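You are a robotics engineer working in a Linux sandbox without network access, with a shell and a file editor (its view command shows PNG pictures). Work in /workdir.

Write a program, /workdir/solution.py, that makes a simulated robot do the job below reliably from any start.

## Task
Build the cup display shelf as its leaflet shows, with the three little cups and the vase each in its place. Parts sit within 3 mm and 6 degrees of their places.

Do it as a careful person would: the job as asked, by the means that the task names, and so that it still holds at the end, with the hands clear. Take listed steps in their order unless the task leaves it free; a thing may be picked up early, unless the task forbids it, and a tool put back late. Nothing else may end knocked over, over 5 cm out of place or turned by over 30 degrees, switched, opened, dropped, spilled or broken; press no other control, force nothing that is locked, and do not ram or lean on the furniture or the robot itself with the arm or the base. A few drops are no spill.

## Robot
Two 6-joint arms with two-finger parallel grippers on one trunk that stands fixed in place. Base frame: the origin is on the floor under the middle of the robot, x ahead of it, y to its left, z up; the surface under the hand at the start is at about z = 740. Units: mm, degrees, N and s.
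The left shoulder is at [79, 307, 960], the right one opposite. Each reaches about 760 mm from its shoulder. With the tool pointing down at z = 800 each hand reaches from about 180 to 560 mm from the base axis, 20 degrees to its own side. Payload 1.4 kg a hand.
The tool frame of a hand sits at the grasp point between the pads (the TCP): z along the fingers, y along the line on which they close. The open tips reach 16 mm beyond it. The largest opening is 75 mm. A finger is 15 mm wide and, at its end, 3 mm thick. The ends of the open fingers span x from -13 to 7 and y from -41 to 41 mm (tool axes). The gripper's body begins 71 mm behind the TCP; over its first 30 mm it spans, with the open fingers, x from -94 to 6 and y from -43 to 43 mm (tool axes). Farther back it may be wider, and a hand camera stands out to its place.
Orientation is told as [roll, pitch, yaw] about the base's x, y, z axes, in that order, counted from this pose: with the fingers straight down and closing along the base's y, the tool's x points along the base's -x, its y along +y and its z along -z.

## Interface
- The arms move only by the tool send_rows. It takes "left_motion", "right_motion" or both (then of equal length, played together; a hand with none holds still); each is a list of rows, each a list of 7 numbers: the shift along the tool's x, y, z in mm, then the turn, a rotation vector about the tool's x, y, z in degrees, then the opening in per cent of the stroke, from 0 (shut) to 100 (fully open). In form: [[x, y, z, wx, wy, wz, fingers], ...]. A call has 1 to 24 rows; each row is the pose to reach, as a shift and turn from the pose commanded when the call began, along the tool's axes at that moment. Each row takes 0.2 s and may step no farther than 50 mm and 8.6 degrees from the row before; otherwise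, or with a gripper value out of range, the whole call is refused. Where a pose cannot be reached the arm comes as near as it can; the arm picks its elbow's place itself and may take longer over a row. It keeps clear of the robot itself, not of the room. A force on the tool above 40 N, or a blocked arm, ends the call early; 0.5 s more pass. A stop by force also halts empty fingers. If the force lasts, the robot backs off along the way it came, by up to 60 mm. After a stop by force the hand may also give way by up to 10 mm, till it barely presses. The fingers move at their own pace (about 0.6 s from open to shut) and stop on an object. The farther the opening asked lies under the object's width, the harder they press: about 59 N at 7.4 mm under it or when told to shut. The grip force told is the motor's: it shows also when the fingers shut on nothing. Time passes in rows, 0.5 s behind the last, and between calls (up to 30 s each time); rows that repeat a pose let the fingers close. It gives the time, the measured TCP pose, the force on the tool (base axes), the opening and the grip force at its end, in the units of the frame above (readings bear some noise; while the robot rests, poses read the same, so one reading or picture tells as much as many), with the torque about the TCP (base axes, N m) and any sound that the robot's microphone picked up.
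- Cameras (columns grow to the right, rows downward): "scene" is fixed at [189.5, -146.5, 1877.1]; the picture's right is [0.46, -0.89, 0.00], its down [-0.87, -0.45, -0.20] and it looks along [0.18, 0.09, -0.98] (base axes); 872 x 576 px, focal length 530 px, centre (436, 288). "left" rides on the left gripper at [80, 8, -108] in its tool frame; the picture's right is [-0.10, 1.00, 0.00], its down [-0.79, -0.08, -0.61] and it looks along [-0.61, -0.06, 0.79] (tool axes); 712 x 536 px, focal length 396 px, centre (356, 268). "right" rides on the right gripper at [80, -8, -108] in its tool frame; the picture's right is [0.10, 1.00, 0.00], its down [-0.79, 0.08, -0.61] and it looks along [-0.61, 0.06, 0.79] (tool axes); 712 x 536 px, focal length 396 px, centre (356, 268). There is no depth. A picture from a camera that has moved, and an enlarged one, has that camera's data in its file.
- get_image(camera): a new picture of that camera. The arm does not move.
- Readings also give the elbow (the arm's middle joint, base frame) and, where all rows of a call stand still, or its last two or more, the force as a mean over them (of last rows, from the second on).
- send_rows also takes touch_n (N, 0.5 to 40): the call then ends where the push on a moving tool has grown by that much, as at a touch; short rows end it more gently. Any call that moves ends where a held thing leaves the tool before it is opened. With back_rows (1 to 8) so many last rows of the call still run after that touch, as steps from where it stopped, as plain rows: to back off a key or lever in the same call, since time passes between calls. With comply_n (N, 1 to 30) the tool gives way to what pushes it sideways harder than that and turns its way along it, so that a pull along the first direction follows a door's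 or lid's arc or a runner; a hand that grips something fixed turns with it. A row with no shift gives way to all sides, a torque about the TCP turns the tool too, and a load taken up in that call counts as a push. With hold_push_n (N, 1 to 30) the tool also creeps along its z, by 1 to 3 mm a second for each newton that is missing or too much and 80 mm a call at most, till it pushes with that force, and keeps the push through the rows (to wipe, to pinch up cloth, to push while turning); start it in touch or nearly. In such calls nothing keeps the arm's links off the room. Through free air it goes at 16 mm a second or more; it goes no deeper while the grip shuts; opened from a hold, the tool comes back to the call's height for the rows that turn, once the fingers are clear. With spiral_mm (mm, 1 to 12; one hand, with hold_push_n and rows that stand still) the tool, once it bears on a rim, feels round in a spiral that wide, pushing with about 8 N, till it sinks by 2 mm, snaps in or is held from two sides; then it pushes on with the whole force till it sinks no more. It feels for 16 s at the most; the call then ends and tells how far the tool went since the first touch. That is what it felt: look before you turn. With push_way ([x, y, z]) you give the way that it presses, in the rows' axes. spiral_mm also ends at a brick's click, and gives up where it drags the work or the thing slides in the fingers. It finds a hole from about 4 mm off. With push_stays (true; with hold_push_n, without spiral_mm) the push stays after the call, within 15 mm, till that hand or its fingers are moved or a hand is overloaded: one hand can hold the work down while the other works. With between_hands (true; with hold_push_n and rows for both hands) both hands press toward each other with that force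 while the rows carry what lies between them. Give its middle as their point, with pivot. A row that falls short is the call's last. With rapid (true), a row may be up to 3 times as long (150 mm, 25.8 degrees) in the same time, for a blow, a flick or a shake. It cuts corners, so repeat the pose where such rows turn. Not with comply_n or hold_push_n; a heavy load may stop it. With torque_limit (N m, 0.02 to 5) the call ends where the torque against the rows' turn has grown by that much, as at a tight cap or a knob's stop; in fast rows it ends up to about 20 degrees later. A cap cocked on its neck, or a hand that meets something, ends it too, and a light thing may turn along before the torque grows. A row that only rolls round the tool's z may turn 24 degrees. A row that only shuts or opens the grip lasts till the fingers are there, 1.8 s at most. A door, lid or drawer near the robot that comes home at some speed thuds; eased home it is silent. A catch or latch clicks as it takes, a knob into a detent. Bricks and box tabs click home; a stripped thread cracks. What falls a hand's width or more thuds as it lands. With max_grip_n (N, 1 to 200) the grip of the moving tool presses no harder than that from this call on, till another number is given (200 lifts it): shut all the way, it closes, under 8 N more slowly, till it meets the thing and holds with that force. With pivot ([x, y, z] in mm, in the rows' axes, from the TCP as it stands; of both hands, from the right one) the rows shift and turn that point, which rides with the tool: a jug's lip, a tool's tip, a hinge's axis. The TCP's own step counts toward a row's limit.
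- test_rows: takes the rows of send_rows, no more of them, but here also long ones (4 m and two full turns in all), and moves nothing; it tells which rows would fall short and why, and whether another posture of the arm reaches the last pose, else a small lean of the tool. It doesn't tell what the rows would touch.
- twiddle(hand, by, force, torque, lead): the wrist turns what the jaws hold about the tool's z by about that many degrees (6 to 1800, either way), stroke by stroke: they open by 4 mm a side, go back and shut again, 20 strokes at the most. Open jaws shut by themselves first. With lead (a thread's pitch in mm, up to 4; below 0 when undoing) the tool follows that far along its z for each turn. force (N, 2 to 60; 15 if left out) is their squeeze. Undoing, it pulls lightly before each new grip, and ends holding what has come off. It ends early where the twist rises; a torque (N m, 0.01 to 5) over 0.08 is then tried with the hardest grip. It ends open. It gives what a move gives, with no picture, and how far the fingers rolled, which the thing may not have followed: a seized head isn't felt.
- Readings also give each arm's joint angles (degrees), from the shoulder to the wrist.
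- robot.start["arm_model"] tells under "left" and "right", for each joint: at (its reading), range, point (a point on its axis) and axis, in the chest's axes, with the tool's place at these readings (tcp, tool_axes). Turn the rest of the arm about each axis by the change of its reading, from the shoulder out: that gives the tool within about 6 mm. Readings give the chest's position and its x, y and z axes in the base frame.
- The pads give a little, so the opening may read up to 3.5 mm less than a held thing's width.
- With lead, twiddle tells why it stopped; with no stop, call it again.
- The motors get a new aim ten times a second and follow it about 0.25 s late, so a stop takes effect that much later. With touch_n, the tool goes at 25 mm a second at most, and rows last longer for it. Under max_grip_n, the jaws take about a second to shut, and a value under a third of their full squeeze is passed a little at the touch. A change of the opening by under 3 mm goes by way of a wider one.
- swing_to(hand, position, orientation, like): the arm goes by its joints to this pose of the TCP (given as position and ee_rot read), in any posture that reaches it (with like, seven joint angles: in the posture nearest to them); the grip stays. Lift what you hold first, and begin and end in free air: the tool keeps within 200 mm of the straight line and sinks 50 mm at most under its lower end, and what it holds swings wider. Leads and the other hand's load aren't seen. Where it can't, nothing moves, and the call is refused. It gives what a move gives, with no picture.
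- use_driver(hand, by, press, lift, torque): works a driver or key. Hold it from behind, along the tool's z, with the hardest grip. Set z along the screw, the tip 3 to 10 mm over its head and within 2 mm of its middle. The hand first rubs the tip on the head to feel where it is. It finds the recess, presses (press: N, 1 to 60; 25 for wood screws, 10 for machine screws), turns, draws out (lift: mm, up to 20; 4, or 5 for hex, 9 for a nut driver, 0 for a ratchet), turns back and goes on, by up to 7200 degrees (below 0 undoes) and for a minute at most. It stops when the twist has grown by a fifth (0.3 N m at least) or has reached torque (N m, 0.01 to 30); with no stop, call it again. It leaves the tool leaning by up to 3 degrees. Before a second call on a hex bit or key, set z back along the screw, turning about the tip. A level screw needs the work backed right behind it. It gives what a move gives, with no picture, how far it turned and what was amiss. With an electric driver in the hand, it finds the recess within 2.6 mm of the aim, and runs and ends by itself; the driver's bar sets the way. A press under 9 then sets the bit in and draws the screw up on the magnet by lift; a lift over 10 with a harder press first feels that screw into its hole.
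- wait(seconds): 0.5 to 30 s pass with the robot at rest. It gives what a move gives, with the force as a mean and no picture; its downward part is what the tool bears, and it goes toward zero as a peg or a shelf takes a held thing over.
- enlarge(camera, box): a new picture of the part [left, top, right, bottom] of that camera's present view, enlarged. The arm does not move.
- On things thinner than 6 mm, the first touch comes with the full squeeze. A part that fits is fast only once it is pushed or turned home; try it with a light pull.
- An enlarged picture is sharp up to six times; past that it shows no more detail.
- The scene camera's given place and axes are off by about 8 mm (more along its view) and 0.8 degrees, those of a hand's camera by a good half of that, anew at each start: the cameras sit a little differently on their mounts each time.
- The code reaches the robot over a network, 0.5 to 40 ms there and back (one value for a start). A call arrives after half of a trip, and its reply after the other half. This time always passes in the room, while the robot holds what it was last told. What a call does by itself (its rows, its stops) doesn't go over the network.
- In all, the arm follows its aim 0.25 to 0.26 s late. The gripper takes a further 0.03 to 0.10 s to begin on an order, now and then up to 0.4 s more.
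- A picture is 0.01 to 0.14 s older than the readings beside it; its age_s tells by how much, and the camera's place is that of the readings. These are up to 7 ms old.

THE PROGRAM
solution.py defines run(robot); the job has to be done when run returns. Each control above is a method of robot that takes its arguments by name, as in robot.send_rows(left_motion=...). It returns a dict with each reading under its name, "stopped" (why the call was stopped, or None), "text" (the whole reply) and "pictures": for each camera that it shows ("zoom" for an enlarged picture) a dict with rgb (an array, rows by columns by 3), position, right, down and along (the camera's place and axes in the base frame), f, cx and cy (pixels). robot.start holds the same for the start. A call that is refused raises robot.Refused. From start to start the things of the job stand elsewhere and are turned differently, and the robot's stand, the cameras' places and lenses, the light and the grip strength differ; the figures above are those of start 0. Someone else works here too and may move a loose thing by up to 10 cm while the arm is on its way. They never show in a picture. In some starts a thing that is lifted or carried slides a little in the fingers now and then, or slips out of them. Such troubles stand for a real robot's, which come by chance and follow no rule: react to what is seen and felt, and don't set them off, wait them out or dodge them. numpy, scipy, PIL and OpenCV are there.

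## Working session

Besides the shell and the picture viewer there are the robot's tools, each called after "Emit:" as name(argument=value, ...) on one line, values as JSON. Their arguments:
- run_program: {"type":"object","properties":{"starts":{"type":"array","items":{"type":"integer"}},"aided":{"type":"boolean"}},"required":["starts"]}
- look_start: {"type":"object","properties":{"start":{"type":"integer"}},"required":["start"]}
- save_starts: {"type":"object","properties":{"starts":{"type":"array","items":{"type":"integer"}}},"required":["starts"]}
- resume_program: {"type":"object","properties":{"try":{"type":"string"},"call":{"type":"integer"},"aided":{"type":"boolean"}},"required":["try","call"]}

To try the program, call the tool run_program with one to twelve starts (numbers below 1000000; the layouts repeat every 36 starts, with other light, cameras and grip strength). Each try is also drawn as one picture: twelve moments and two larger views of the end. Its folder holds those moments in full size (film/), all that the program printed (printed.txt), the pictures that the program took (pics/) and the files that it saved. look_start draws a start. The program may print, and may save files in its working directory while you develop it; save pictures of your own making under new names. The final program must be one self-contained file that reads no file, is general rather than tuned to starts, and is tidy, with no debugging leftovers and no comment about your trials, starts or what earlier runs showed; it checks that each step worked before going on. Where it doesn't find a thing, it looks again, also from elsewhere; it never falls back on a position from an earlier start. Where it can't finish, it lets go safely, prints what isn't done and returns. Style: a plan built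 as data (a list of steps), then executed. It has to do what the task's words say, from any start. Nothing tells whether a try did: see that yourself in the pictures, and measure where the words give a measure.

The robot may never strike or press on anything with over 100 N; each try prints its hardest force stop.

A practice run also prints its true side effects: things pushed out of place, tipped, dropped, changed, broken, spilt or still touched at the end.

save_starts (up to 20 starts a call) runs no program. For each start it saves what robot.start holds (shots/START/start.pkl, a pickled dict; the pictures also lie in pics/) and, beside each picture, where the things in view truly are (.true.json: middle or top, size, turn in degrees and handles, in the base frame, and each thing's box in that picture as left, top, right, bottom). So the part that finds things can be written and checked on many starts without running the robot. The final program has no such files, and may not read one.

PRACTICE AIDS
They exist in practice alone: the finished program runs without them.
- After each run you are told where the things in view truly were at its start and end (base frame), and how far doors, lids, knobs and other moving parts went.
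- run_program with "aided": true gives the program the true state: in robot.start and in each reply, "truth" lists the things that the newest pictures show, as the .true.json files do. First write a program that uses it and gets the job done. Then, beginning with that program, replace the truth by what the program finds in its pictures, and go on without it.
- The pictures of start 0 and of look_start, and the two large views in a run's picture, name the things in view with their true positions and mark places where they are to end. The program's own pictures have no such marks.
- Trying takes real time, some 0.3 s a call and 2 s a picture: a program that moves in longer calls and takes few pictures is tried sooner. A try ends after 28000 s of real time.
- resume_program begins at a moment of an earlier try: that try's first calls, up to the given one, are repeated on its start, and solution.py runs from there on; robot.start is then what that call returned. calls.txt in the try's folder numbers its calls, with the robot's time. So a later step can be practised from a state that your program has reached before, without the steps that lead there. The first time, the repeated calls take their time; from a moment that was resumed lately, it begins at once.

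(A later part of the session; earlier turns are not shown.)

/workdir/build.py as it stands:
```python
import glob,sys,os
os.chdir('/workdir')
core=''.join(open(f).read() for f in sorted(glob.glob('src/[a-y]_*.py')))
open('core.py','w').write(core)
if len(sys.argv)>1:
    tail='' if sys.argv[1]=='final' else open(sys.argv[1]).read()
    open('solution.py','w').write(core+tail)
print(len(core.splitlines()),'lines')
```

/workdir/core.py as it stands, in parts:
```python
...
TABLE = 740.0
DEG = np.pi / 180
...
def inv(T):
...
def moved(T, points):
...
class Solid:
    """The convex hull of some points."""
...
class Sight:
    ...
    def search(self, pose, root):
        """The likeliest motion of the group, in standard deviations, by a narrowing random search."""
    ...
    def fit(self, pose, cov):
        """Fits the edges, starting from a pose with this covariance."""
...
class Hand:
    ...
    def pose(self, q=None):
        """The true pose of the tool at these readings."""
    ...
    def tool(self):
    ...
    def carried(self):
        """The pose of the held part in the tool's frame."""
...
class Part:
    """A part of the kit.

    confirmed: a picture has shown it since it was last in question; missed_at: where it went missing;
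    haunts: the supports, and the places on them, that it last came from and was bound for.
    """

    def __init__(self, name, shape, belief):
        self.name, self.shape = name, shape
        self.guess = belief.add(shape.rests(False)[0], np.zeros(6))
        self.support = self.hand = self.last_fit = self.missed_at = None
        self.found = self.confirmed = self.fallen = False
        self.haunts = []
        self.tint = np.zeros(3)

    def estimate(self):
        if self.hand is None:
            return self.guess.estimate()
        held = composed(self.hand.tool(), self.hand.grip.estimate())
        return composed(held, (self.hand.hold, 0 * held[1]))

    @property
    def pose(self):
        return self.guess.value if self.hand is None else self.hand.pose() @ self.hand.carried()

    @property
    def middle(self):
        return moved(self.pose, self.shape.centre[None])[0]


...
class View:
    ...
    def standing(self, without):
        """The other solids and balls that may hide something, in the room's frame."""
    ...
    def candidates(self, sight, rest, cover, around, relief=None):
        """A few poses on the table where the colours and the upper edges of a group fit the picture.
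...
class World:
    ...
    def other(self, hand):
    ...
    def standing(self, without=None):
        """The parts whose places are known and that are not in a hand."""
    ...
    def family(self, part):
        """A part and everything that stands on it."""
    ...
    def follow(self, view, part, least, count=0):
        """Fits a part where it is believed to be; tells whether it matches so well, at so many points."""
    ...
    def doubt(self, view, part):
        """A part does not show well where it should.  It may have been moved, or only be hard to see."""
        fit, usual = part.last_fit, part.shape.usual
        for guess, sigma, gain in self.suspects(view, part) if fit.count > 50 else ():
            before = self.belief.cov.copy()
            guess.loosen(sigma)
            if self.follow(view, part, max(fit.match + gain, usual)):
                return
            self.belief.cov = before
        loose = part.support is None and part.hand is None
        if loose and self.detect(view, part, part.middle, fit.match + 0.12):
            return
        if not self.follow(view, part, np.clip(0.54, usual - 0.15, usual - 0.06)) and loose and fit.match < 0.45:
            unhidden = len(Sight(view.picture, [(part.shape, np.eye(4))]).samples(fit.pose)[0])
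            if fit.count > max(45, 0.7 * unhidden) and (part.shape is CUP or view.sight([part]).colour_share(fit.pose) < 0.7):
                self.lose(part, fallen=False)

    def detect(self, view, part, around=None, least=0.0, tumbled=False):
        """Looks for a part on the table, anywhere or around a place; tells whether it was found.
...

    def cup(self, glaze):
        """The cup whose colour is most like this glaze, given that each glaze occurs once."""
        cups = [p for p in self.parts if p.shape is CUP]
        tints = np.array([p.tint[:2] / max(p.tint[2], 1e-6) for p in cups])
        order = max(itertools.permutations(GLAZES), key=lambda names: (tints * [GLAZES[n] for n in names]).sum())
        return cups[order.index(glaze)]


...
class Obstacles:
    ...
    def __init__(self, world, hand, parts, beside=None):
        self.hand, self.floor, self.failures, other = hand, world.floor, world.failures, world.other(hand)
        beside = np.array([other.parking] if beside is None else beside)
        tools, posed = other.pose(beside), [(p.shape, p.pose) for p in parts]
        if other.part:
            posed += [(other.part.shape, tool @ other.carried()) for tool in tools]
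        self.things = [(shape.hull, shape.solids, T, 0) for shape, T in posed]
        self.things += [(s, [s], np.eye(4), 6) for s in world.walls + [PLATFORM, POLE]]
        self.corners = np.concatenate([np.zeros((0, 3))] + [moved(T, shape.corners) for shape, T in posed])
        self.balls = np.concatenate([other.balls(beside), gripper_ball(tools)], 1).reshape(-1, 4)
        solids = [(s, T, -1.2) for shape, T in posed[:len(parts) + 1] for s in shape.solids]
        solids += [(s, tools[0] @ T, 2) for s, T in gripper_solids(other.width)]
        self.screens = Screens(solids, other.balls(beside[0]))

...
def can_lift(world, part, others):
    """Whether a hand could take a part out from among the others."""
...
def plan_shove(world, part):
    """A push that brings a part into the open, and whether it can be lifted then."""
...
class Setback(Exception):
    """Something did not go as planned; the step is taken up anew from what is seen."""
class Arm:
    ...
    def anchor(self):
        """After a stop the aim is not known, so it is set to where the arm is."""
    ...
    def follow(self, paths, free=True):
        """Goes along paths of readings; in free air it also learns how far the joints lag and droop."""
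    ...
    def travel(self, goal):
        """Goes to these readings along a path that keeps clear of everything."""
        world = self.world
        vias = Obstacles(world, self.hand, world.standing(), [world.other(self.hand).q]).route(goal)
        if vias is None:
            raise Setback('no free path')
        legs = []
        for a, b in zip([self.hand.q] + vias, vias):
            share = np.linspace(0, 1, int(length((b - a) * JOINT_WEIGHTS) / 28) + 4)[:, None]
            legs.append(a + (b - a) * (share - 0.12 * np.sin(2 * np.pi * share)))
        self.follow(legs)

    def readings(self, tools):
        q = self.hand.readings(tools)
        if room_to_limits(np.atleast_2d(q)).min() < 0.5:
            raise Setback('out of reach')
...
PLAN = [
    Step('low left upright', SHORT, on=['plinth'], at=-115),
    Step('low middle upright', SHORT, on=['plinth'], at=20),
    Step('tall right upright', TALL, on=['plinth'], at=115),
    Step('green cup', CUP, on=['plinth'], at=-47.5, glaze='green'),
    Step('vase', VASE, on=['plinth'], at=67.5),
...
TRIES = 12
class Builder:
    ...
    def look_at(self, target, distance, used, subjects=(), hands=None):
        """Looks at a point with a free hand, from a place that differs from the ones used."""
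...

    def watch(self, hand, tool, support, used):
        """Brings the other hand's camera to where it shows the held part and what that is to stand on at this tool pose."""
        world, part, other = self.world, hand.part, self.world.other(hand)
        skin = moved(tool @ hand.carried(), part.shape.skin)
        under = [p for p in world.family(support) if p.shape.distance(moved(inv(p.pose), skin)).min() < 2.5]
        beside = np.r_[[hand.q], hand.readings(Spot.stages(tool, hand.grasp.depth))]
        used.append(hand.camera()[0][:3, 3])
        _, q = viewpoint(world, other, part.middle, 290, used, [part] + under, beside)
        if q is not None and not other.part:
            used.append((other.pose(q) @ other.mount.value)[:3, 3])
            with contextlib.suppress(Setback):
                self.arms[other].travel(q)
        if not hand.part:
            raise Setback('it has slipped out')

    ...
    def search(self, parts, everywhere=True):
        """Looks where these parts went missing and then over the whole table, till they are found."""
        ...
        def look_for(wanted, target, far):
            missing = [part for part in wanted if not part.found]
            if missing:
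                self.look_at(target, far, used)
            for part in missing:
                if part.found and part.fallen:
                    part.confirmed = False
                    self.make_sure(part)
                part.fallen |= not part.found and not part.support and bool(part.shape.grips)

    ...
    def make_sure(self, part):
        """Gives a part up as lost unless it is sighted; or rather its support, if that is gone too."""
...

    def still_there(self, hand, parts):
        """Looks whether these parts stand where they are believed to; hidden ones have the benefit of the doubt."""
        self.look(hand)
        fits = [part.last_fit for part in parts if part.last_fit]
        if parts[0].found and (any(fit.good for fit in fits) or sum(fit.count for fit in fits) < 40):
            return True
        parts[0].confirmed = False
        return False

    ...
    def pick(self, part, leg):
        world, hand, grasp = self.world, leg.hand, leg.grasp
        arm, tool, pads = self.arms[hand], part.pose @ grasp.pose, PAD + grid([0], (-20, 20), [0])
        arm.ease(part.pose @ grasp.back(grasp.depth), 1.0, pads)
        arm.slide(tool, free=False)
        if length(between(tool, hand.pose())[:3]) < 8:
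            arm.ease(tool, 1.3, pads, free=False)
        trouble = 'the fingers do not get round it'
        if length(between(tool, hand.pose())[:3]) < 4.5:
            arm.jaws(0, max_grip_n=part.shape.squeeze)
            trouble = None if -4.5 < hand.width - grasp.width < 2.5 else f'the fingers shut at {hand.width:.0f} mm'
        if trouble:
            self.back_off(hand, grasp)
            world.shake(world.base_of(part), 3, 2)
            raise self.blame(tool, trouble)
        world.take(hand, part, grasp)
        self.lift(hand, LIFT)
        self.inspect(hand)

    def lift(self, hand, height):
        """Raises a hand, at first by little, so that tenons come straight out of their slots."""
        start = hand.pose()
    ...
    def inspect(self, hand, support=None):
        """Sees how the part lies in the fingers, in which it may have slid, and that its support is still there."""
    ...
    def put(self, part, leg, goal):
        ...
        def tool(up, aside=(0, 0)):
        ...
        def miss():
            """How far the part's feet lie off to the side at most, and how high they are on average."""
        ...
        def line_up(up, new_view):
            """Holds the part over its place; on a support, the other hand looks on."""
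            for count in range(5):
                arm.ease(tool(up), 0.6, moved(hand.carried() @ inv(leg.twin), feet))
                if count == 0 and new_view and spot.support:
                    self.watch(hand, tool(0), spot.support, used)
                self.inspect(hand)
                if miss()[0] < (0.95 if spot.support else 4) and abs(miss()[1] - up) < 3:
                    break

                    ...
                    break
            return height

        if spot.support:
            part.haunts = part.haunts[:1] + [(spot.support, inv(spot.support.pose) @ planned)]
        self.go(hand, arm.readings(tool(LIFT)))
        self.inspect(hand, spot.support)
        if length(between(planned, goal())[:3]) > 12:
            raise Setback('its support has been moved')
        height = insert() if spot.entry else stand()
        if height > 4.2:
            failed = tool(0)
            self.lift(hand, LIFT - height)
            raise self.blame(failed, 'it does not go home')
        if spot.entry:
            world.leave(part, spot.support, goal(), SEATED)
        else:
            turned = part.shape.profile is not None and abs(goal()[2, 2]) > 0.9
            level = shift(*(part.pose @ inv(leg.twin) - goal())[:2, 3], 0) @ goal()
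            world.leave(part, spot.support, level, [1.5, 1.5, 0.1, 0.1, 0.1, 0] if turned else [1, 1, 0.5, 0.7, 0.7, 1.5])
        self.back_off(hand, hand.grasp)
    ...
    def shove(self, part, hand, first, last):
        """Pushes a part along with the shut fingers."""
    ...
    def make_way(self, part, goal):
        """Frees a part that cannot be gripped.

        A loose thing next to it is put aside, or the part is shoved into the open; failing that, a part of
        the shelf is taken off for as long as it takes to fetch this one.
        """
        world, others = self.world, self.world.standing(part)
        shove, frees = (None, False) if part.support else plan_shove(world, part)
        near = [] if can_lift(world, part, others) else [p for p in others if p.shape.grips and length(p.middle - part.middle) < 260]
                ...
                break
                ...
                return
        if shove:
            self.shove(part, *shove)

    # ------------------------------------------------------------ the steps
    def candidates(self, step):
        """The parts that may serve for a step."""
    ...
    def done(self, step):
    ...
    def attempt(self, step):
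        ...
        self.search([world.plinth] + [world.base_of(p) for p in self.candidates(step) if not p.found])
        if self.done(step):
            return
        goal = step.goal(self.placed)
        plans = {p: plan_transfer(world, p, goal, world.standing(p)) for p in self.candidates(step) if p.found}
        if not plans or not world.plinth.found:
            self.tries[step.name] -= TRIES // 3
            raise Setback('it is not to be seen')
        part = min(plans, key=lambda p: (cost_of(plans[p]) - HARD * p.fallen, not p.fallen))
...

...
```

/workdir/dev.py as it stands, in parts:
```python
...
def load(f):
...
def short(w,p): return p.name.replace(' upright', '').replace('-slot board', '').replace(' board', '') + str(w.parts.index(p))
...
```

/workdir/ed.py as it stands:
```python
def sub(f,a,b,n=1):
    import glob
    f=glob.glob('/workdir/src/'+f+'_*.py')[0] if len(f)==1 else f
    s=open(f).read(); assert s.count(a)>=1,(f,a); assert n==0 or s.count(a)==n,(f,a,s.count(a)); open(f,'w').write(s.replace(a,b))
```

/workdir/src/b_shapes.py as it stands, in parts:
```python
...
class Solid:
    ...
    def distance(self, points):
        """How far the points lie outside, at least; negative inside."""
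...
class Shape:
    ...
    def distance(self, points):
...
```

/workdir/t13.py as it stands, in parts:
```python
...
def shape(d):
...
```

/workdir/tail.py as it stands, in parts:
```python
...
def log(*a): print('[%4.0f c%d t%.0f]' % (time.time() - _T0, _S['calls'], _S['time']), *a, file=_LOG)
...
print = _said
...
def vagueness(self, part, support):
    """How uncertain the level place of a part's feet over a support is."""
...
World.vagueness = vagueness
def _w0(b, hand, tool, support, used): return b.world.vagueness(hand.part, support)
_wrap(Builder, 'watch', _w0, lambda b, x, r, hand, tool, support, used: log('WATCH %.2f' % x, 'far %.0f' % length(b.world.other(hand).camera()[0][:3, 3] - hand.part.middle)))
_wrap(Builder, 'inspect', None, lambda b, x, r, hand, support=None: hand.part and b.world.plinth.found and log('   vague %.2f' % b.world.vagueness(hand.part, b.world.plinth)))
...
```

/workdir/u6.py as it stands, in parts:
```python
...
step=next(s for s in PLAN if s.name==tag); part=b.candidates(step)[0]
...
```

```bash
cd /workdir; cat > u18.py <<'E'
import re,glob,collections
tot=collections.Counter(); 
for f in sorted(glob.glob('runs/018_start*/log.txt')+glob.glob('runs/02[23]_start*/log.txt')):
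    if '85' in f: continue
    held=None; out=[]; hb=[]; streak=collections.Counter()
    for l in open(f):
        m=re.search(r'TRANSFER (\w+)',l)
        if m: part=m.group(1)
        if 'jaws 0' in l: held=part
        elif 'jaws' in l or 'SAID' in l and 'left the' in l: held=None
        if ' look ' in l:
            for n,a,b in re.findall(r'!(\w+)\(([\d.]+) n(\d+)',l):
                if n==held:
                    if int(b)>60: hb.append((n,a,b))
                elif float(a)<0.3 and int(b)>45 and n[:4] in('shor','tall'): out.append((n,a,b))
    print(f[5:-8],'held bad',len(hb),hb[:4],'| uprights bad',len(out),out[:5])
E
python u18.py | cut -c1-260
```

```text
018_start10 held bad 1 [('vase5', '0.48', '62')] | uprights bad 0 []
018_start12 held bad 4 [('short9', '0.44', '70'), ('short9', '0.41', '70'), ('vase5', '0.53', '98'), ('vase5', '0.52', '100')] | uprights bad 0 []
018_start13 held bad 1 [('tall6', '0.54', '65')] | uprights bad 0 []
018_start14 held bad 0 [] | uprights bad 0 []
018_start2 held bad 4 [('vase5', '0.49', '75'), ('vase5', '0.53', '75'), ('vase5', '0.52', '75'), ('vase5', '0.51', '75')] | uprights bad 0 []
018_start3 held bad 1 [('vase5', '0.48', '67')] | uprights bad 0 []
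018_start6 held bad 0 [] | uprights bad 0 []
018_start9 held bad 0 [] | uprights bad 0 []
022_start15 held bad 0 [] | uprights bad 0 []
022_start16 held bad 0 [] | uprights bad 0 []
022_start17 held bad 0 [] | uprights bad 0 []
022_start36 held bad 0 [] | uprights bad 1 [('short9', '0.10', '67')]
022_start37 held bad 0 [] | uprights bad 41 [('tall7', '0.06', '235'), ('tall7', '0.05', '205'), ('tall7', '0.24', '157'), ('tall7', '0.03', '258'), ('tall7', '0.15', '102')]
022_start39 held bad 0 [] | uprights bad 0 []
022_start40 held bad 0 [] | uprights bad 41 [('tall6', '0.07', '194'), ('tall6', '0.05', '101'), ('tall6', '0.00', '166'), ('tall6', '0.12', '224'), ('tall6', '0.07', '116')]
022_start41 held bad 0 [] | uprights bad 2 [('tall6', '0.07', '94'), ('tall6', '0.03', '120')]
022_start43 held bad 0 [] | uprights bad 0 []
022_start44 held bad 0 [] | uprights bad 15 [('short10', '0.00', '95'), ('tall7', '0.05', '247'), ('tall7', '0.01', '129'), ('tall7', '0.05', '66'), ('tall7', '0.08', '145')]
023_start74 held bad 0 [] | uprights bad 1 [('short8', '0.08', '112')]
023_start75 held bad 4 [('vase5', '0.40', '72'), ('vase5', '0.43', '69'), ('vase5', '0.46', '72'), ('vase5', '0.36', '66')] | uprights bad 0 []
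023_start78 held bad 0 [] | uprights bad 0 []
023_start81 held bad 0 [] | uprights bad 0 []
023_start82 held bad 5 [('tall6', '0.35', '88'), ('tall6', '0.52', '89'), ('tall6', '0.37', '89'), ('tall6', '0.46', '90')] | uprights bad 0 []
023_start83 held bad 0 [] | uprights bad 2 [('short11', '0.25', '73'), ('short11', '0.23', '62')]
023_start84 held bad 0 [] | uprights bad 0 []
023_start86 held bad 0 [] | uprights bad 0 []
023_start87 held bad 0 [] | uprights bad 0 []
023_start88 held bad 0 [] | uprights bad 1 [('tall6', '0.05', '73')]
023_start89 held bad 2 [('cup14', '0.52', '157'), ('crest13', '0.55', '104')] | uprights bad 0 []
```

```bash
cd /workdir; cat > p14.py <<'E'
from ed import sub
sub('e','''    @property
    def floor(self):
        """The height that the arms stay above: that of the tallest part, while its place is not known."""
        return TABLE if self.kit_area and self.holder.found else TABLE + 150
''','''    def astray(self):
        """The parts of the shelf and of the holder where they were last seen, if these have gone missing."""
        return [p for base in (self.plinth, self.holder) if not base.found and base.missed_at is not None for p in self.family(base)]

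    @property
    def floor(self):
        """The height that the arms stay above: that of the tallest part whose place is not known."""
        tops = [moved(p.pose, p.shape.corners)[:, 2].max() for p in self.astray()]
        return max(tops + [TABLE if self.kit_area and self.holder.found else TABLE + 150])
''')
sub('e','''        if loose and self.detect(view, part, part.middle, fit.match + 0.12):
            return
''','''        if loose and self.detect(view, part, part.middle, fit.match + 0.12):
            return
        if part.support and part.shape.tenon and fit.count > 45 and fit.match < 0.3:
            part.confirmed = False
''')
sub('f','''            posed += [(other.part.shape, tool @ other.carried()) for tool in tools]
''','''            posed += [(other.part.shape, tool @ other.carried()) for tool in tools]
        posed += [(p.shape, p.pose) for p in world.astray()]
''')
sub('g','''        self.follow(legs)
''','''        self.follow(legs)
        if np.abs(goal - self.hand.q).max() > 3.5:
            self.anchor()
            raise Setback('the arm has met something')
''')
sub('h','''                self.look_at(target, far, used)
            for part in missing:''','''                self.look_at(target, far + self.world.floor - TABLE, used)
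            for part in missing:''')
sub('h','''        under = [p for p in world.family(support) if p.shape.distance(moved(inv(p.pose), skin)).min() < 2.5]
''','''        under = [p for p in world.standing() if p.shape.distance(moved(inv(p.pose), skin)).min() < 2.5]
''')
sub('h','def watch(self, hand, tool, support, used):','def watch(self, hand, tool, used):')
sub('h','self.watch(hand, tool(0), spot.support, used)','self.watch(hand, tool(0), used)')
sub('h','''                self.inspect(hand)
                if miss()[0] < (0.95''','''                self.inspect(hand)
                if self.check_shelf():
                    raise Setback('the shelf needed another look')
                if miss()[0] < (0.95''')
sub('h','''            raise Setback('its support has been moved')
''','''            raise Setback('its support has been moved')
        if part.last_fit and not part.last_fit.good and part.last_fit.count > 60:
            self.watch(hand, tool(0), used)
            self.inspect(hand)
''')
sub('h','''    def still_there(self, hand, parts):''','''    def check_shelf(self):
        """Makes sure of the parts in the shelf that are in doubt; tells whether there were any."""
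        doubtful = [part for part in self.placed.values() if part.found and not part.confirmed and not part.hand]
        for part in doubtful:
            self.make_sure(part)
        return bool(doubtful)

    def still_there(self, hand, parts):''')
sub('h','''        if self.done(step):
            return
        goal = step.goal(self.placed)
''','''        if self.check_shelf() or self.done(step):
            return
        goal = step.goal(self.placed)
''')
sub('h','''            self.tries[step.name] -= TRIES // 3
''','''            for name in [step.name] if world.plinth.found else self.tries:
                self.tries[name] -= TRIES // 3
''')
sub('tail.py','def _w0(b, hand, tool, support, used): return b.world.vagueness(hand.part, support)','def _w0(b, hand, tool, used): return b.world.vagueness(hand.part, b.world.plinth)')
sub('tail.py','lambda b, x, r, hand, tool, support, used:','lambda b, x, r, hand, tool, used:')
E
cp -r src src_bak5; python p14.py; python build.py tail.py; grep -n "tenon" src/b_shapes.py | head -20; cat u6.py
```

```text
2378 lines
68:    profile, squeeze, tenon, usual, wobble, leeway = None, 55.0, 0.0, 0.7, (0.1, 0.1, 0.1), 1.9
132:def tenon_shape(root, tip):
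133:    """The solid and the edges of a tenon that reaches from one height to another."""
147:    tenon, falls = TENON, [turn(Y, 90), turn(X, 90)]
153:            solid, lines = tenon_shape(root, tip)
164:    tenon, usual, wobble, falls = TENON, 0.72, (0.5, 0.5, 5), [turn(Y, 90)]
169:        solid, edges = tenon_shape(0, -TENON)
from dev import *
from core import *
import sys,time
b,tag,st=load(sys.argv[1]); w=b.world
step=next(s for s in PLAN if s.name==tag); part=b.candidates(step)[0]
print(short(w,part),part.pose.round(2)[:3].tolist(),'rise',can_rise(part,w.standing(part)))
print('walls',[(int(s.corners[:,0].min()),int(s.corners[:,1].min())) for s in w.walls])
G=Grasps.of(part.shape); others=w.standing(part)
for hand in w.hands:
    ob=Obstacles(w,hand,others); tools=part.pose@G.poses; rows=[]
    for k in range(len(tools)):
        for t in range(tools.shape[1]):
            T=tools[k,t]; g=G.one(k,t)
            if T[2,2]>0.1 or moved(T,PALM.corners)[:,2].min()<TABLE+6: continue
            q=hand.readings(Spot.stages(T,g.depth)); r=room_to_limits(q).min()
            if not r>0: continue
            rows.append((round(r),round(ob.way_in(T,g),1),round(ob.gripper_gap(shift(0,0,np.linspace(0,LIFT,5))@T,g.width),1),round(ob.arm_gaps(q).min()),round(g.width),round(np.arccos(-T[2,2])/DEG),int(q[0,2])))
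    rows.sort(key=lambda r:-min(r[1]-2,r[2]-2,(r[3]-7)/3,r[0]-3))
    print(hand.name,len(rows),'room,way_in,shut,arm,width,tilt,q3'); [print('  ',*r) for r in rows[:6]]
```

```bash
cd /workdir; export OMP_NUM_THREADS=1; grep -h "!crest1[23](0\.[012][0-9] n\([5-9][0-9]\|[0-9][0-9][0-9]\)" runs/018*/log.txt runs/023_start{74,75,78,81,83,84,86,87,88,89}/log.txt | cut -c1-140 | head; cat > u19.py <<'E'
from dev import *
from core import *
import sys,time
b,tag,st=load(sys.argv[1]); w=b.world
step=next(s for s in PLAN if s.name==tag); part=b.candidates(step)[0]; walls=w.walls
print(short(w,part),part.middle.round(),np.arctan2(part.pose[1,0],part.pose[0,0])/DEG)
for d in (0,5,10,15,20,30):
    w.walls=[Solid(s.corners+(d,0,0)) for s in walls]
    sh=plan_shove(w,part)
    print(d,can_lift(w,part,w.standing(part)),bool(sh[0]),sh[1])
E
python u19.py runs/023_start82/snap_648.pkl
```

```text
[1405 c415 t904] look 126 left 5 good short8(0.94 n158 d0.3) !crest12(0.24 n76 d0.0)
[1409 c417 t907] look 127 left 4 good short8(0.90 n184 d0.1) !crest12(0.21 n76 d0.0)
[1423 c424 t919] look 128 left 4 good short8(0.97 n183 d0.5) !crest12(0.20 n110 d0.0)
[1077 c136 t369] look 38 left 5 good tall6(0.94 n267 d0.7) !crest13(0.04 n69 d0.0)
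[1091 c139 t378] look 39 left 8 good tall6(0.91 n269 d0.8) !crest13(0.05 n60 d0.1)
[1141 c158 t410] look 44 left 9 good tall6(0.91 n220 d0.4) !crest13(0.00 n70 d0.0)
[1849 c433 t910] look 128 left 4 good short8(0.93 n169 d0.1) !crest13(0.16 n87 d0.0)
[1854 c435 t913] look 129 left 4 good short8(0.86 n202 d0.1) !crest13(0.19 n86 d0.0)
[1879 c448 t935] look 130 left 4 good short8(0.94 n175 d1.6) !crest13(0.18 n110 d0.0)
[1891 c453 t943] look 131 left 10 good !short8(0.08 n112 d98.9) !crest13(0.22 n102 d0.0)
crest13 [627. 332. 760.] 24.418475872248596
0 False False False
5 False True False
10 False True False
15 True True True
20 True True True
30 True True True
```

```bash
cd /workdir; export OMP_NUM_THREADS=1; cat > p15.py <<'E'
from ed import sub
sub('e','''    def cup(self, glaze):''','''    def ease_walls(self, part):
        """The walls are drawn on the safe side; takes those back a little that a part lies against, and tells if any."""
        near = [wall for wall in self.walls if wall.distance(part.middle[None])[0] < 28]
        self.walls = [Solid(wall.corners + (8, 0, 0)) if wall in near else wall for wall in self.walls]
        return bool(near)

    def cup(self, glaze):''')
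sub('h','''        if shove:
            self.shove(part, *shove)
''','''        if (frees or not world.ease_walls(part)) and shove:
            self.shove(part, *shove)
''')
E
python p15.py; python build.py tail.py; cat > u19.py <<'E'
from dev import *
from core import *
import sys,time
b,tag,st=load(sys.argv[1]); w=b.world
step=next(s for s in PLAN if s.name==tag); part=b.candidates(step)[0]
for d in range(4):
    print(w.ease_walls(part),can_lift(w,part,w.standing(part)),[(int(s.corners[:,0].min()),int(s.corners[:,1].min())) for s in w.walls][9:])
E
python u19.py runs/023_start82/snap_648.pkl; awk 'length>130' core.py | wc -l; awk 'length>120' core.py | wc -l; python -m pyflakes core.py 2>&1 | head
```

```text
2384 lines
True False [(640, 150), (648, 240), (648, 330), (690, 420), (790, 510)]
True True [(640, 150), (656, 240), (656, 330), (690, 420), (790, 510)]
False True [(640, 150), (656, 240), (656, 330), (690, 420), (790, 510)]
False True [(640, 150), (656, 240), (656, 330), (690, 420), (790, 510)]
5
27
python3.13: No module named pyflakes
```

```bash
cd /workdir; cat src/a_*.py src/b_*.py
```

```text
"""Builds the cup display shelf of the leaflet with a two-armed robot.

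Every part is known by its shape.  A Kalman filter holds the poses of the parts together with the
errors of the arms and cameras, and is fed by fitting the parts' edges to pictures.  The leaflet is
a list of steps; for each part a grasp and a free path are planned, the part is carried to its
place and eased home, and the result is looked at before the next part is fetched.

Units: mm and degrees.  Poses are 4 x 4 matrices in the robot's base frame.
"""
import contextlib
import copy
import itertools

import cv2
import numpy as np
from scipy.sparse.csgraph import shortest_path
from scipy.spatial import ConvexHull
from scipy.spatial.transform import Rotation

cv2.setNumThreads(1)

TABLE = 740.0
DEG = np.pi / 180
X, Y, Z = 0, 1, 2


# ---------------------------------------------------------------- poses

def shift(x, y, z):
    T = np.tile(np.eye(4), np.broadcast(x, y, z).shape + (1, 1))
    T[..., 0, 3], T[..., 1, 3], T[..., 2, 3] = x, y, z
    return T


def turn(axis, angle):
    c, s = np.cos(np.multiply(angle, DEG)), np.sin(np.multiply(angle, DEG))
    T = np.tile(np.eye(4), c.shape + (1, 1))
    i, j = (axis + 1) % 3, (axis + 2) % 3
    T[..., i, i], T[..., i, j], T[..., j, i], T[..., j, j] = c, -s, s, c
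    return T


def inv(T):
    out = np.zeros_like(T)
    out[..., :3, :3] = np.swapaxes(T[..., :3, :3], -1, -2)
    out[..., :3, 3:] = -out[..., :3, :3] @ T[..., :3, 3:]
    out[..., 3, 3] = 1
    return out


def motion(v):
    """The pose change of a shift and a rotation vector."""
    T = shift(*v[:3])
    T[:3, :3] = Rotation.from_rotvec(np.array(v[3:], float) * DEG).as_matrix()
    return T


def between(A, B):
    """The shift and rotation vector that lead from pose A to pose B, in A's axes."""
    D = inv(A) @ B
    return np.concatenate([D[..., :3, 3], Rotation.from_matrix(D[..., :3, :3]).as_rotvec() / DEG], -1)


def adjoint(T):
    """Turns a small motion told in the frame T into the same motion told in T's parent frame."""
    A = np.zeros((6, 6))
    A[:3, :3] = A[3:, 3:] = T[:3, :3]
    A[:3, 3:] = np.cross(T[:3, 3], T[:3, :3].T).T * DEG
    return A


def moved(T, points):
    return points @ np.swapaxes(T[..., :3, :3], -1, -2) + T[..., None, :3, 3]


def length(v):
    return np.sqrt((v * v).sum(-1))


def unit(v):
    return v / np.maximum(length(v), 1e-9)[..., None]


def grid(*axes):
    return np.array(list(itertools.product(*axes)), float)


def thinned(points, spacing):
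    return points[np.unique(np.floor(points / spacing), axis=0, return_index=True)[1]]


def ring(radius, z, count):
    a = np.arange(count) * 2 * np.pi / count
    return np.c_[radius * np.cos(a), radius * np.sin(a), np.full(count, z)]


# ---------------------------------------------------------------- the arms' kinematics

SIDES = {'left': 1, 'right': -1}
DOWN = np.diag([-1.0, 1, -1, 1])
LINKS = [shift(0, 0, 0), shift(20, 0, 0), shift(0, 0, 264), shift(245, 0, 60), shift(0, 0, -74), shift(0, 0, 0)]
AXES = [Z, Y, Y, Y, X, Z]
FLANGE = shift(-44, 0, -166.3) @ DOWN
LOWEST = np.array([-120, -42, -88, -178, -88, -118.0])
HIGHEST = np.array([120, 118, 85, -2, 88, 118.0])


def frames(side, q):
    """The frames of the six joints and of the tool at the joint angles q."""
    T, out = shift(60, 300 * side, 960), []
    for j in range(6):
        T = T @ LINKS[j] @ turn(AXES[j], q[..., j])
        out.append(T)
    return out + [T @ FLANGE]


def tool_pose(side, q):
    return frames(side, q)[-1]


def joint_angles(side, T):
    """The joint angles for tool poses; NaN where the arm is too short."""
    wrist = (T @ inv(FLANGE))[..., :3, 3] - [60, 300 * side, 960]
    swing = np.arctan2(wrist[..., 1], wrist[..., 0]) / DEG
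    R = turn(Z, -swing) @ T @ DOWN
    pitch = np.arctan2(R[..., 0, 2], R[..., 2, 2])
    pitch = np.where(pitch > 2.0, pitch - 2 * np.pi, pitch)
    lean = -np.arcsin(np.clip(R[..., 1, 2], -1, 1))
    roll = np.arctan2(R[..., 1, 0], R[..., 1, 1])
    r = length(wrist[..., :2]) - 20 + 74 * np.sin(pitch)
    z = wrist[..., 2] + 74 * np.cos(pitch)
    span, upper, fore = np.hypot(r, z), 264, np.hypot(245, 60)
    with np.errstate(invalid='ignore'):
        shoulder = np.arctan2(r, z) - np.arccos((upper ** 2 + span ** 2 - fore ** 2) / (2 * upper * span))
        elbow = np.arccos((span ** 2 - upper ** 2 - fore ** 2) / (2 * upper * fore)) - np.arctan2(245, 60)
    return np.stack([swing * DEG, shoulder, elbow, pitch - shoulder - elbow, lean, roll], -1) / DEG


def jacobian(side, q):
    """The tool's motion, in its own axes, for one degree of each joint."""
    *joints, tool = frames(side, q)
    return np.array([adjoint(inv(tool) @ F)[:, 3 + axis] for F, axis in zip(joints, AXES)]).T


def room_to_limits(q):
    """How many degrees the joint nearest to its limit has left; negative if out of reach."""
    room = np.minimum(q - LOWEST, HIGHEST - q)
    room[..., 2] = np.minimum(room[..., 2], q[..., 2] + 66)
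    return np.nan_to_num(room.min(-1), nan=-99)


# ---------------------------------------------------------------- shapes

class Solid:
    """The convex hull of some points."""

    def __init__(self, points):
        hull = ConvexHull(points)
        self.corners = np.asarray(points, float)[hull.vertices]
        self.planes = np.unique(hull.equations.round(5), axis=0)
        self.centre = (self.corners.min(0) + self.corners.max(0)) / 2
        self.half = self.corners.max(0) - self.centre
        self.radius = length(self.corners - self.centre).max()
        self.struts = np.unique(np.sort(np.concatenate([hull.simplices[:, :2], hull.simplices[:, 1:],
                                                        hull.simplices[:, ::2]])), axis=0)
        self.struts = hull.points[self.struts]

    def box_distance(self, points):
        beyond = np.abs(points - self.centre) - self.half
        return length(beyond.clip(0)) + beyond.max(-1).clip(max=0)

    def distance(self, points):
        """How far the points lie outside, at least; negative inside."""
        return np.maximum((points @ self.planes[:, :3].T + self.planes[:, 3]).max(-1), self.box_distance(points))

    def wire(self, spacing):
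        """Points along the edges."""
        points = np.concatenate([np.linspace(a, b, int(length(b - a) / spacing) + 2) for a, b in self.struts])
        return np.r_[self.corners, thinned(points, spacing)]

    def blocks(self, eye, points, grow):
        """Whether the solid, grown by so much, lies between the eye and each point."""
        start = self.planes[:, :3] @ eye + self.planes[:, 3] - grow
        slope = (points - eye) @ self.planes[:, :3].T
        t = -start / np.where(slope == 0, 1e-9, slope)
        return np.where(slope < 0, t, 0).max(1) < np.where(slope >= 0, t, 1).min(1).clip(max=1)


def box(xs, ys, zs):
    return Solid(grid(xs, ys, zs))


def loop(points):
    return np.stack([points, np.roll(points, -1, 0)], 1)


def rectangle(x, half_x, half_y, z):
    return loop(np.array([(x - half_x, -half_y, z), (x + half_x, -half_y, z),
                          (x + half_x, half_y, z), (x - half_x, half_y, z)], float))


HALF_TURN = turn(Z, 180)
SLOT = (6.4, 13.4)
TENON = 11.0
PLATE_GRIPS = [(0, X, 12), (0, Y, 56), (6, Y, 56), (-6, Y, 56)]


class Shape:
    """A part's form.  Its origin lies in the middle of the face that it rests on when in place.

    solids: convex pieces; edges: straight edges that show in pictures; skin: points on its surface;
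    twins: the turns that leave it looking the same; grips: (point, closing axis, width);
    usual: the share of its edges that a picture shows at least; wobble: how far its height and its
    two tilts may be off when it stands on the table; feet: the points that have to meet its support;
    leeway: how far off its place it may be left without another try.
    """
    profile, squeeze, tenon, usual, wobble, leeway = None, 55.0, 0.0, 0.7, (0.1, 0.1, 0.1), 1.9
    feet = grid([0], (-13, 13), [-TENON])

    def finish(self, colour, solids, edges, twins, grips):
        self.colour, self.solids, self.twins, self.grips = colour, solids, np.array(twins), grips
        self.edges = np.concatenate(edges) if edges else np.zeros((0, 2, 3))
        self.corners = np.concatenate([s.corners for s in solids])
        low, high = self.corners.min(0), self.corners.max(0)
        self.centre, self.size, self.top = (low + high) / 2, high - low, high[2]
        self.radius = length(self.corners - self.centre).max()
        points = grid(*[np.linspace(a, b, int((b - a) / 3) + 2) for a, b in zip(low + 0.2, high - 0.2)])
        points = points[np.abs(self.distance(points) + 0.5) < 0.6]
        self.hull = Solid(self.corners)
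        self.skin = np.r_[thinned(points, 9), self.hull.corners]
        self.core = self.centre + 0.75 * (self.skin - self.centre)

    def distance(self, points):
        return np.min([s.distance(points) for s in self.solids], 0)

    def swivel(self, pose):
        """The turn on the table that moves its outline by a few millimetres; 0 if no turn shows."""
        return 0 if self.profile is not None and abs(pose[2, 2]) > 0.9 else 250 / self.radius

    def on_table(self, T):
        """The part so turned, resting on the table above the origin."""
        middle = moved(T, self.centre[None])[0]
        return shift(-middle[0], -middle[1], TABLE - moved(T, self.corners)[:, 2].min()) @ T

    def rests(self, fallen):
        """The ways in which it may rest on the table: as laid out, or also after a fall."""
        return [self.on_table(T) for T in [np.eye(4)] + (self.falls if fallen else [])]


class Slab(Shape):
    """A board with slots along its middle line."""
    wobble, falls = (0.03, 0.02, 0.01), []

    def __init__(self, colour, size, slots, foot, bevel):
        x, y, h = size[0] / 2, size[1] / 2, size[2]
        self.slots = slots
        bounds = [-x] + [s + d for s in slots for d in (-SLOT[0], SLOT[0])] + [x]
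        solids = [box((-x, x), (side * SLOT[1], side * y), (0, h)) for side in (-1, 1)]
        solids += [box(ends, (-y, y), (0, h)) for ends in zip(bounds[::2], bounds[1::2])]
        top, bottom = rectangle(0, x - bevel, y - bevel, h - 0.1), rectangle(0, x - bevel, y - bevel, foot)
        edges = [top, bottom, np.stack([top[:, 0], bottom[:, 0]], 1)]
        edges += [rectangle(s, *np.add(SLOT, 0.6 * bevel), z) for s in slots for z in ([h] if foot > 1 else [h, 0])]
        self.finish(colour, solids, edges, [np.eye(4)], [])


class Board(Slab):
    """A shelf board: gripped across its width, or lengthwise with a finger in a slot."""
    usual = 0.8

    def __init__(self, colour, long, slots):
        super().__init__(colour, (long, 56, 12), slots, foot=0.1, bevel=0.14)
        over = shift(0, 0, 12) @ turn(X, 180)
        self.twins = np.array([np.eye(4), HALF_TURN, over, over @ HALF_TURN])
        self.feet = grid((-0.4 * long, 0.4 * long), [0], [0])
        self.grips = [((x, 0, 12), Y, 56) for x in (0, -20, 20, -40, 40, -60, 60)]
        starts = [-long / 2] + [s + SLOT[0] for s in slots]
        ends = [s - SLOT[0] for s in slots] + [long / 2]
        self.grips += [(((a + b) / 2, 0, 12), X, b - a) for a in starts for b in ends if 5 < b - a < 69]


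def tenon_shape(root, tip):
    """The solid and the edges of a tenon that reaches from one height to another."""
    base, rim = rectangle(0, 6, 13, root), rectangle(0, 6, 13, tip - 1.4 * np.sign(tip - root))
    end = rectangle(0, 4.5, 11.5, tip)
    solid = Solid(np.r_[base[:, 0], rim[:, 0], end[:, 0]])
    return solid, [rim, end, np.stack([base[:, 0], rim[:, 0]], 1), base[::2]]


def plate_edges(outline):
    """The edges of a plate 12 mm thick with this open outline of (y, z) points."""
    front, back = [np.c_[np.full(len(outline), x), outline] for x in (-5.8, 5.8)]
    return [loop(front)[:-1], loop(back)[:-1], np.stack([front, back], 1)[1:-1]]


class Upright(Shape):
    tenon, falls = TENON, [turn(Y, 90), turn(X, 90)]

    def __init__(self, high):
        self.high = high
        solids, edges = [box((-6, 6), (-28, 28), (0, high))], []
        for root, tip in ((0, -TENON), (high, high + TENON)):
            solid, lines = tenon_shape(root, tip)
            solids, edges = solids + [solid], edges + lines
        for s in (-1, 1):
            edges += plate_edges([(13 * s, 0.1), (27.85 * s, 0.1), (27.85 * s, high - 0.1), (13 * s, high - 0.1)])
        over = shift(0, 0, high) @ turn(X, 180)
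        heights = sorted({10, 25, high / 2, high - 25, high - 10})
        grips = [((x, 0, z), axis, width) for z in heights for x, axis, width in PLATE_GRIPS]
        self.finish('brown', solids, edges, [np.eye(4), HALF_TURN, over, over @ HALF_TURN], grips)


class Crest(Shape):
    tenon, usual, wobble, falls = TENON, 0.72, (0.5, 0.5, 5), [turn(Y, 90)]

    def __init__(self):
        half = [(13, 0.5), (27.9, 0.5), (27.9, 11.7), (20, 21.7)]
        outline = half + [(0, 30)] + [(-y, z) for y, z in half[::-1]]
        solid, edges = tenon_shape(0, -TENON)
        body = Solid([(x, y, z) for x in (-6, 6) for y, z in outline])
        grips = [((x, 0, z), axis, width) for x, axis, width in PLATE_GRIPS for z in ([15] if axis == X else [8, 12.5])]
        self.finish('brown', [body, solid], edges + plate_edges(outline), [np.eye(4), HALF_TURN], grips)


class Vessel(Shape):
    """A turned cup or vase; pieces are runs of (radius, height), each of them convex."""
    squeeze, feet, leeway = 20.0, np.zeros((1, 3)), 1.2

    def __init__(self, colour, usual, pieces, rims, grips, falls):
        self.usual, self.falls = usual, [turn(Y, angle) for angle in falls]
        self.profile = np.concatenate([loop(np.array(p, float))[:-1] for p in pieces])
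        self.rims = rims
        solids = [Solid(np.concatenate([ring(r, z, 16) for r, z in p])) for p in pieces]
        self.finish(colour, solids, [], turn(Z, np.arange(0, 360, 15)), [((0, 0, z), Y, w) for z, w in grips])

    def outline(self, eye):
        """The rims and the outline as seen from the eye, as short straight edges."""
        edges = [loop(ring(r, z, 28)) for r, z in self.rims]
        away, bearing = np.hypot(eye[0], eye[1]) + 1e-6, np.arctan2(eye[1], eye[0])
        (r0, z0), (r1, z1) = self.profile[:, 0].T, self.profile[:, 1].T
        graze = (r0 + (r1 - r0) / (z1 - z0) * (eye[2] - z0)) / away
        spread = np.arccos(graze.clip(-1, 1))
        for side in (-1, 1):
            a = bearing + side * spread
            for i in range(len(a)):
                if abs(graze[i]) < 1:
                    edges.append([[(r * np.cos(a[i]), r * np.sin(a[i]), z) for r, z in self.profile[i]]])
                start = a[i - 1] if i else bearing
                arc = np.linspace(start, a[i], int(abs(a[i] - start) / 0.25) + 2)
                edges.append(loop(np.c_[r0[i] * np.cos(arc), r0[i] * np.sin(arc), z0[i] + 0 * arc])[:-1])
        return np.concatenate(edges)


PLINTH = Slab('brown', (280, 88, 22), (-115, 20, 115), foot=3.0, bevel=0.35)
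SHORT, TALL, CREST = Upright(55), Upright(122), Crest()
FOUR_SLOT = Board('yellow', 165, (-67.5, -42.5, 42.5, 67.5))
THREE_SLOT = Board('yellow', 150, (-60, 0, 60))
TOP_BOARD = Board('red', 219, (-95.5, -72.5, 72.5, 95.5))
CUP = Vessel('glaze', 0.63, [[(14.3, 0), (14.6, 2.8)], [(14.6, 2.8), (22.35, 12.7), (23.05, 32.25)]],
             rims=[(23.05, 32.25), (20.4, 32.25)], grips=[(22, 45), (15.5, 45)], falls=[90, 180])
VASE = Vessel('black', 0.54, [[(14.8, 0), (20.75, 12.9), (20.75, 39.5), (7.7, 60.8)], [(7.7, 60.8), (7.7, 77)],
                              [(7.7, 77), (11.07, 82.35)]], rims=[(11.07, 82.35)], grips=[(71, 22), (30, 41)], falls=[90])

HOLDER_SLOTS = {(x, y): None for x in (-75, -25, 25, 75) for y in (-40, 40)}
HOLDER_SLOTS.update({(-75, -40): SHORT, (-25, -40): SHORT, (25, 40): SHORT, (75, 40): SHORT,
                     (-75, 40): TALL, (-25, 40): TALL})
PLATFORM = box((-67, 167), (-437, 437), (775, 853))
POLE = box((-50, 50), (-50, 50), (850, 1900))
HOLDER = Slab('pale', (200, 150, 16), (), foot=0.0, bevel=0.1)
HOLDER.edges = np.concatenate([HOLDER.edges] + [rectangle(x, 7, 14, 16) + (0, y, 0) for x, y in HOLDER_SLOTS])


# ---------------------------------------------------------------- the gripper, in the tool's frame

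def finger_piece(*levels):
    """A piece of the +y finger from (z, near x, far x, inner y, outer y) levels; y counts from the pad."""
    return np.array([(x, y, z) for z, near, far, inner, outer in levels for x in (near, far) for y in (inner, outer)])


FINGER = [finger_piece((16, 2, -8, 0, 2.5), (13, 4, -11, 0, 3), (-11, 4, -31, 0.5, 7.6)),
          finger_piece((-11, 4, -31, 0.5, 7.6), (-30, 4, -49, 1.8, 15.8), (-47, 4, -70, 1.8, 23.2)),
          finger_piece((-47, 4, -74, 1.8, 23.2), (-57, 6, -98, 1.8, 23), (-66, 6.5, -98, 1.8, 23))]
FINGER_SOLIDS = {1: [Solid(p) for p in FINGER], -1: [Solid(p * (1, -1, 1)) for p in FINGER]}
FINGER_EDGES = np.array([[(4.04, 2.48, 14.69), (3.49, 7.53, -10.72)], [(3.49, 7.53, -10.72), (3.38, 23.16, -47.56)],
                         [(3.38, 23.16, -47.56), (6.5, 22.77, -62.54)], [(1.55, -0.04, 16), (-7.15, -0.12, 15.69)],
                         [(-7.15, -0.12, 15.69), (-19.73, -0.11, 1.58)], [(-19.73, -0.11, 1.58), (-47.63, 1.82, -29.3)]])
PALM = box((-98, 7), (-50, 50), (-88, -59))
SLIDER = box((-98, 7), (-23, 23), (-70, -57))
PAD = np.array([-3.0, 0, 8])
MOUNTS = {'left': motion([79.6, 7.9, -108.5, -28.44, -31.38, 91.75]),
          'right': motion([79.3, -7.8, -108.5, -30.58, -27.72, 81.06])}


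def gripper_solids(width):
    fingers = [(solid, shift(0, side * width / 2, 0)) for side in (1, -1) for solid in FINGER_SOLIDS[side]]
    return fingers + [(PALM, np.eye(4))] + [(SLIDER, shift(0, side * width / 2, 0)) for side in (1, -1)]


FINGER_WIRE = np.concatenate([s.wire(step) for s, step in zip(FINGER_SOLIDS[1] + [SLIDER], (3, 5, 8, 12))])
PALM_WIRE = PALM.wire(12)


def gripper_points(width):
    finger = FINGER_WIRE + (0, width / 2, 0)
    return np.r_[finger, finger * (1, -1, 1), PALM_WIRE]


class Fingers:
    """The outline of the fingers, which tells where a hand's camera sits."""
    profile, solids = None, []

    def __init__(self, width):
        edges = FINGER_EDGES + (0, width / 2, 0)
        self.edges = np.r_[edges, edges * (1, -1, 1)]


def balls(start, end, radius, count):
    return np.c_[np.linspace(start, end, count), np.full(count, radius)]


ARM_BALLS = {0: balls((10, 0, -40), (20, 0, 0), 55, 2),
             1: np.r_[balls((0, 0, 50), (0, 0, 215), 42, 5), [(0, 0, 264, 55)]],
             2: np.r_[[(30, 0, 45, 56)], balls((75, 0, 60), (215, 0, 60), 38, 5)],
             3: np.array([(0, 0, 0, 46), (35, 0, -30, 36), (60, 0, -74, 44)], float),
             6: np.r_[balls((-44, 0, -105), (-44, 0, -180), 35, 4), balls((-5, 0, -122), (67, 0, -122), 9, 7),
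                      [(88, 0, -119, 24), (-78, 0, -102, 26)]]}


def arm_balls(side, q):
    """Balls that cover an arm above its palm: centre and radius."""
    F = frames(side, q)
    centres = np.concatenate([moved(F[j], b[:, :3]) for j, b in ARM_BALLS.items()], -2)
    radii = np.concatenate([b[:, 3] for b in ARM_BALLS.values()])
    return np.concatenate([centres, np.broadcast_to(radii[:, None], centres.shape[:-1] + (1,))], -1)
```

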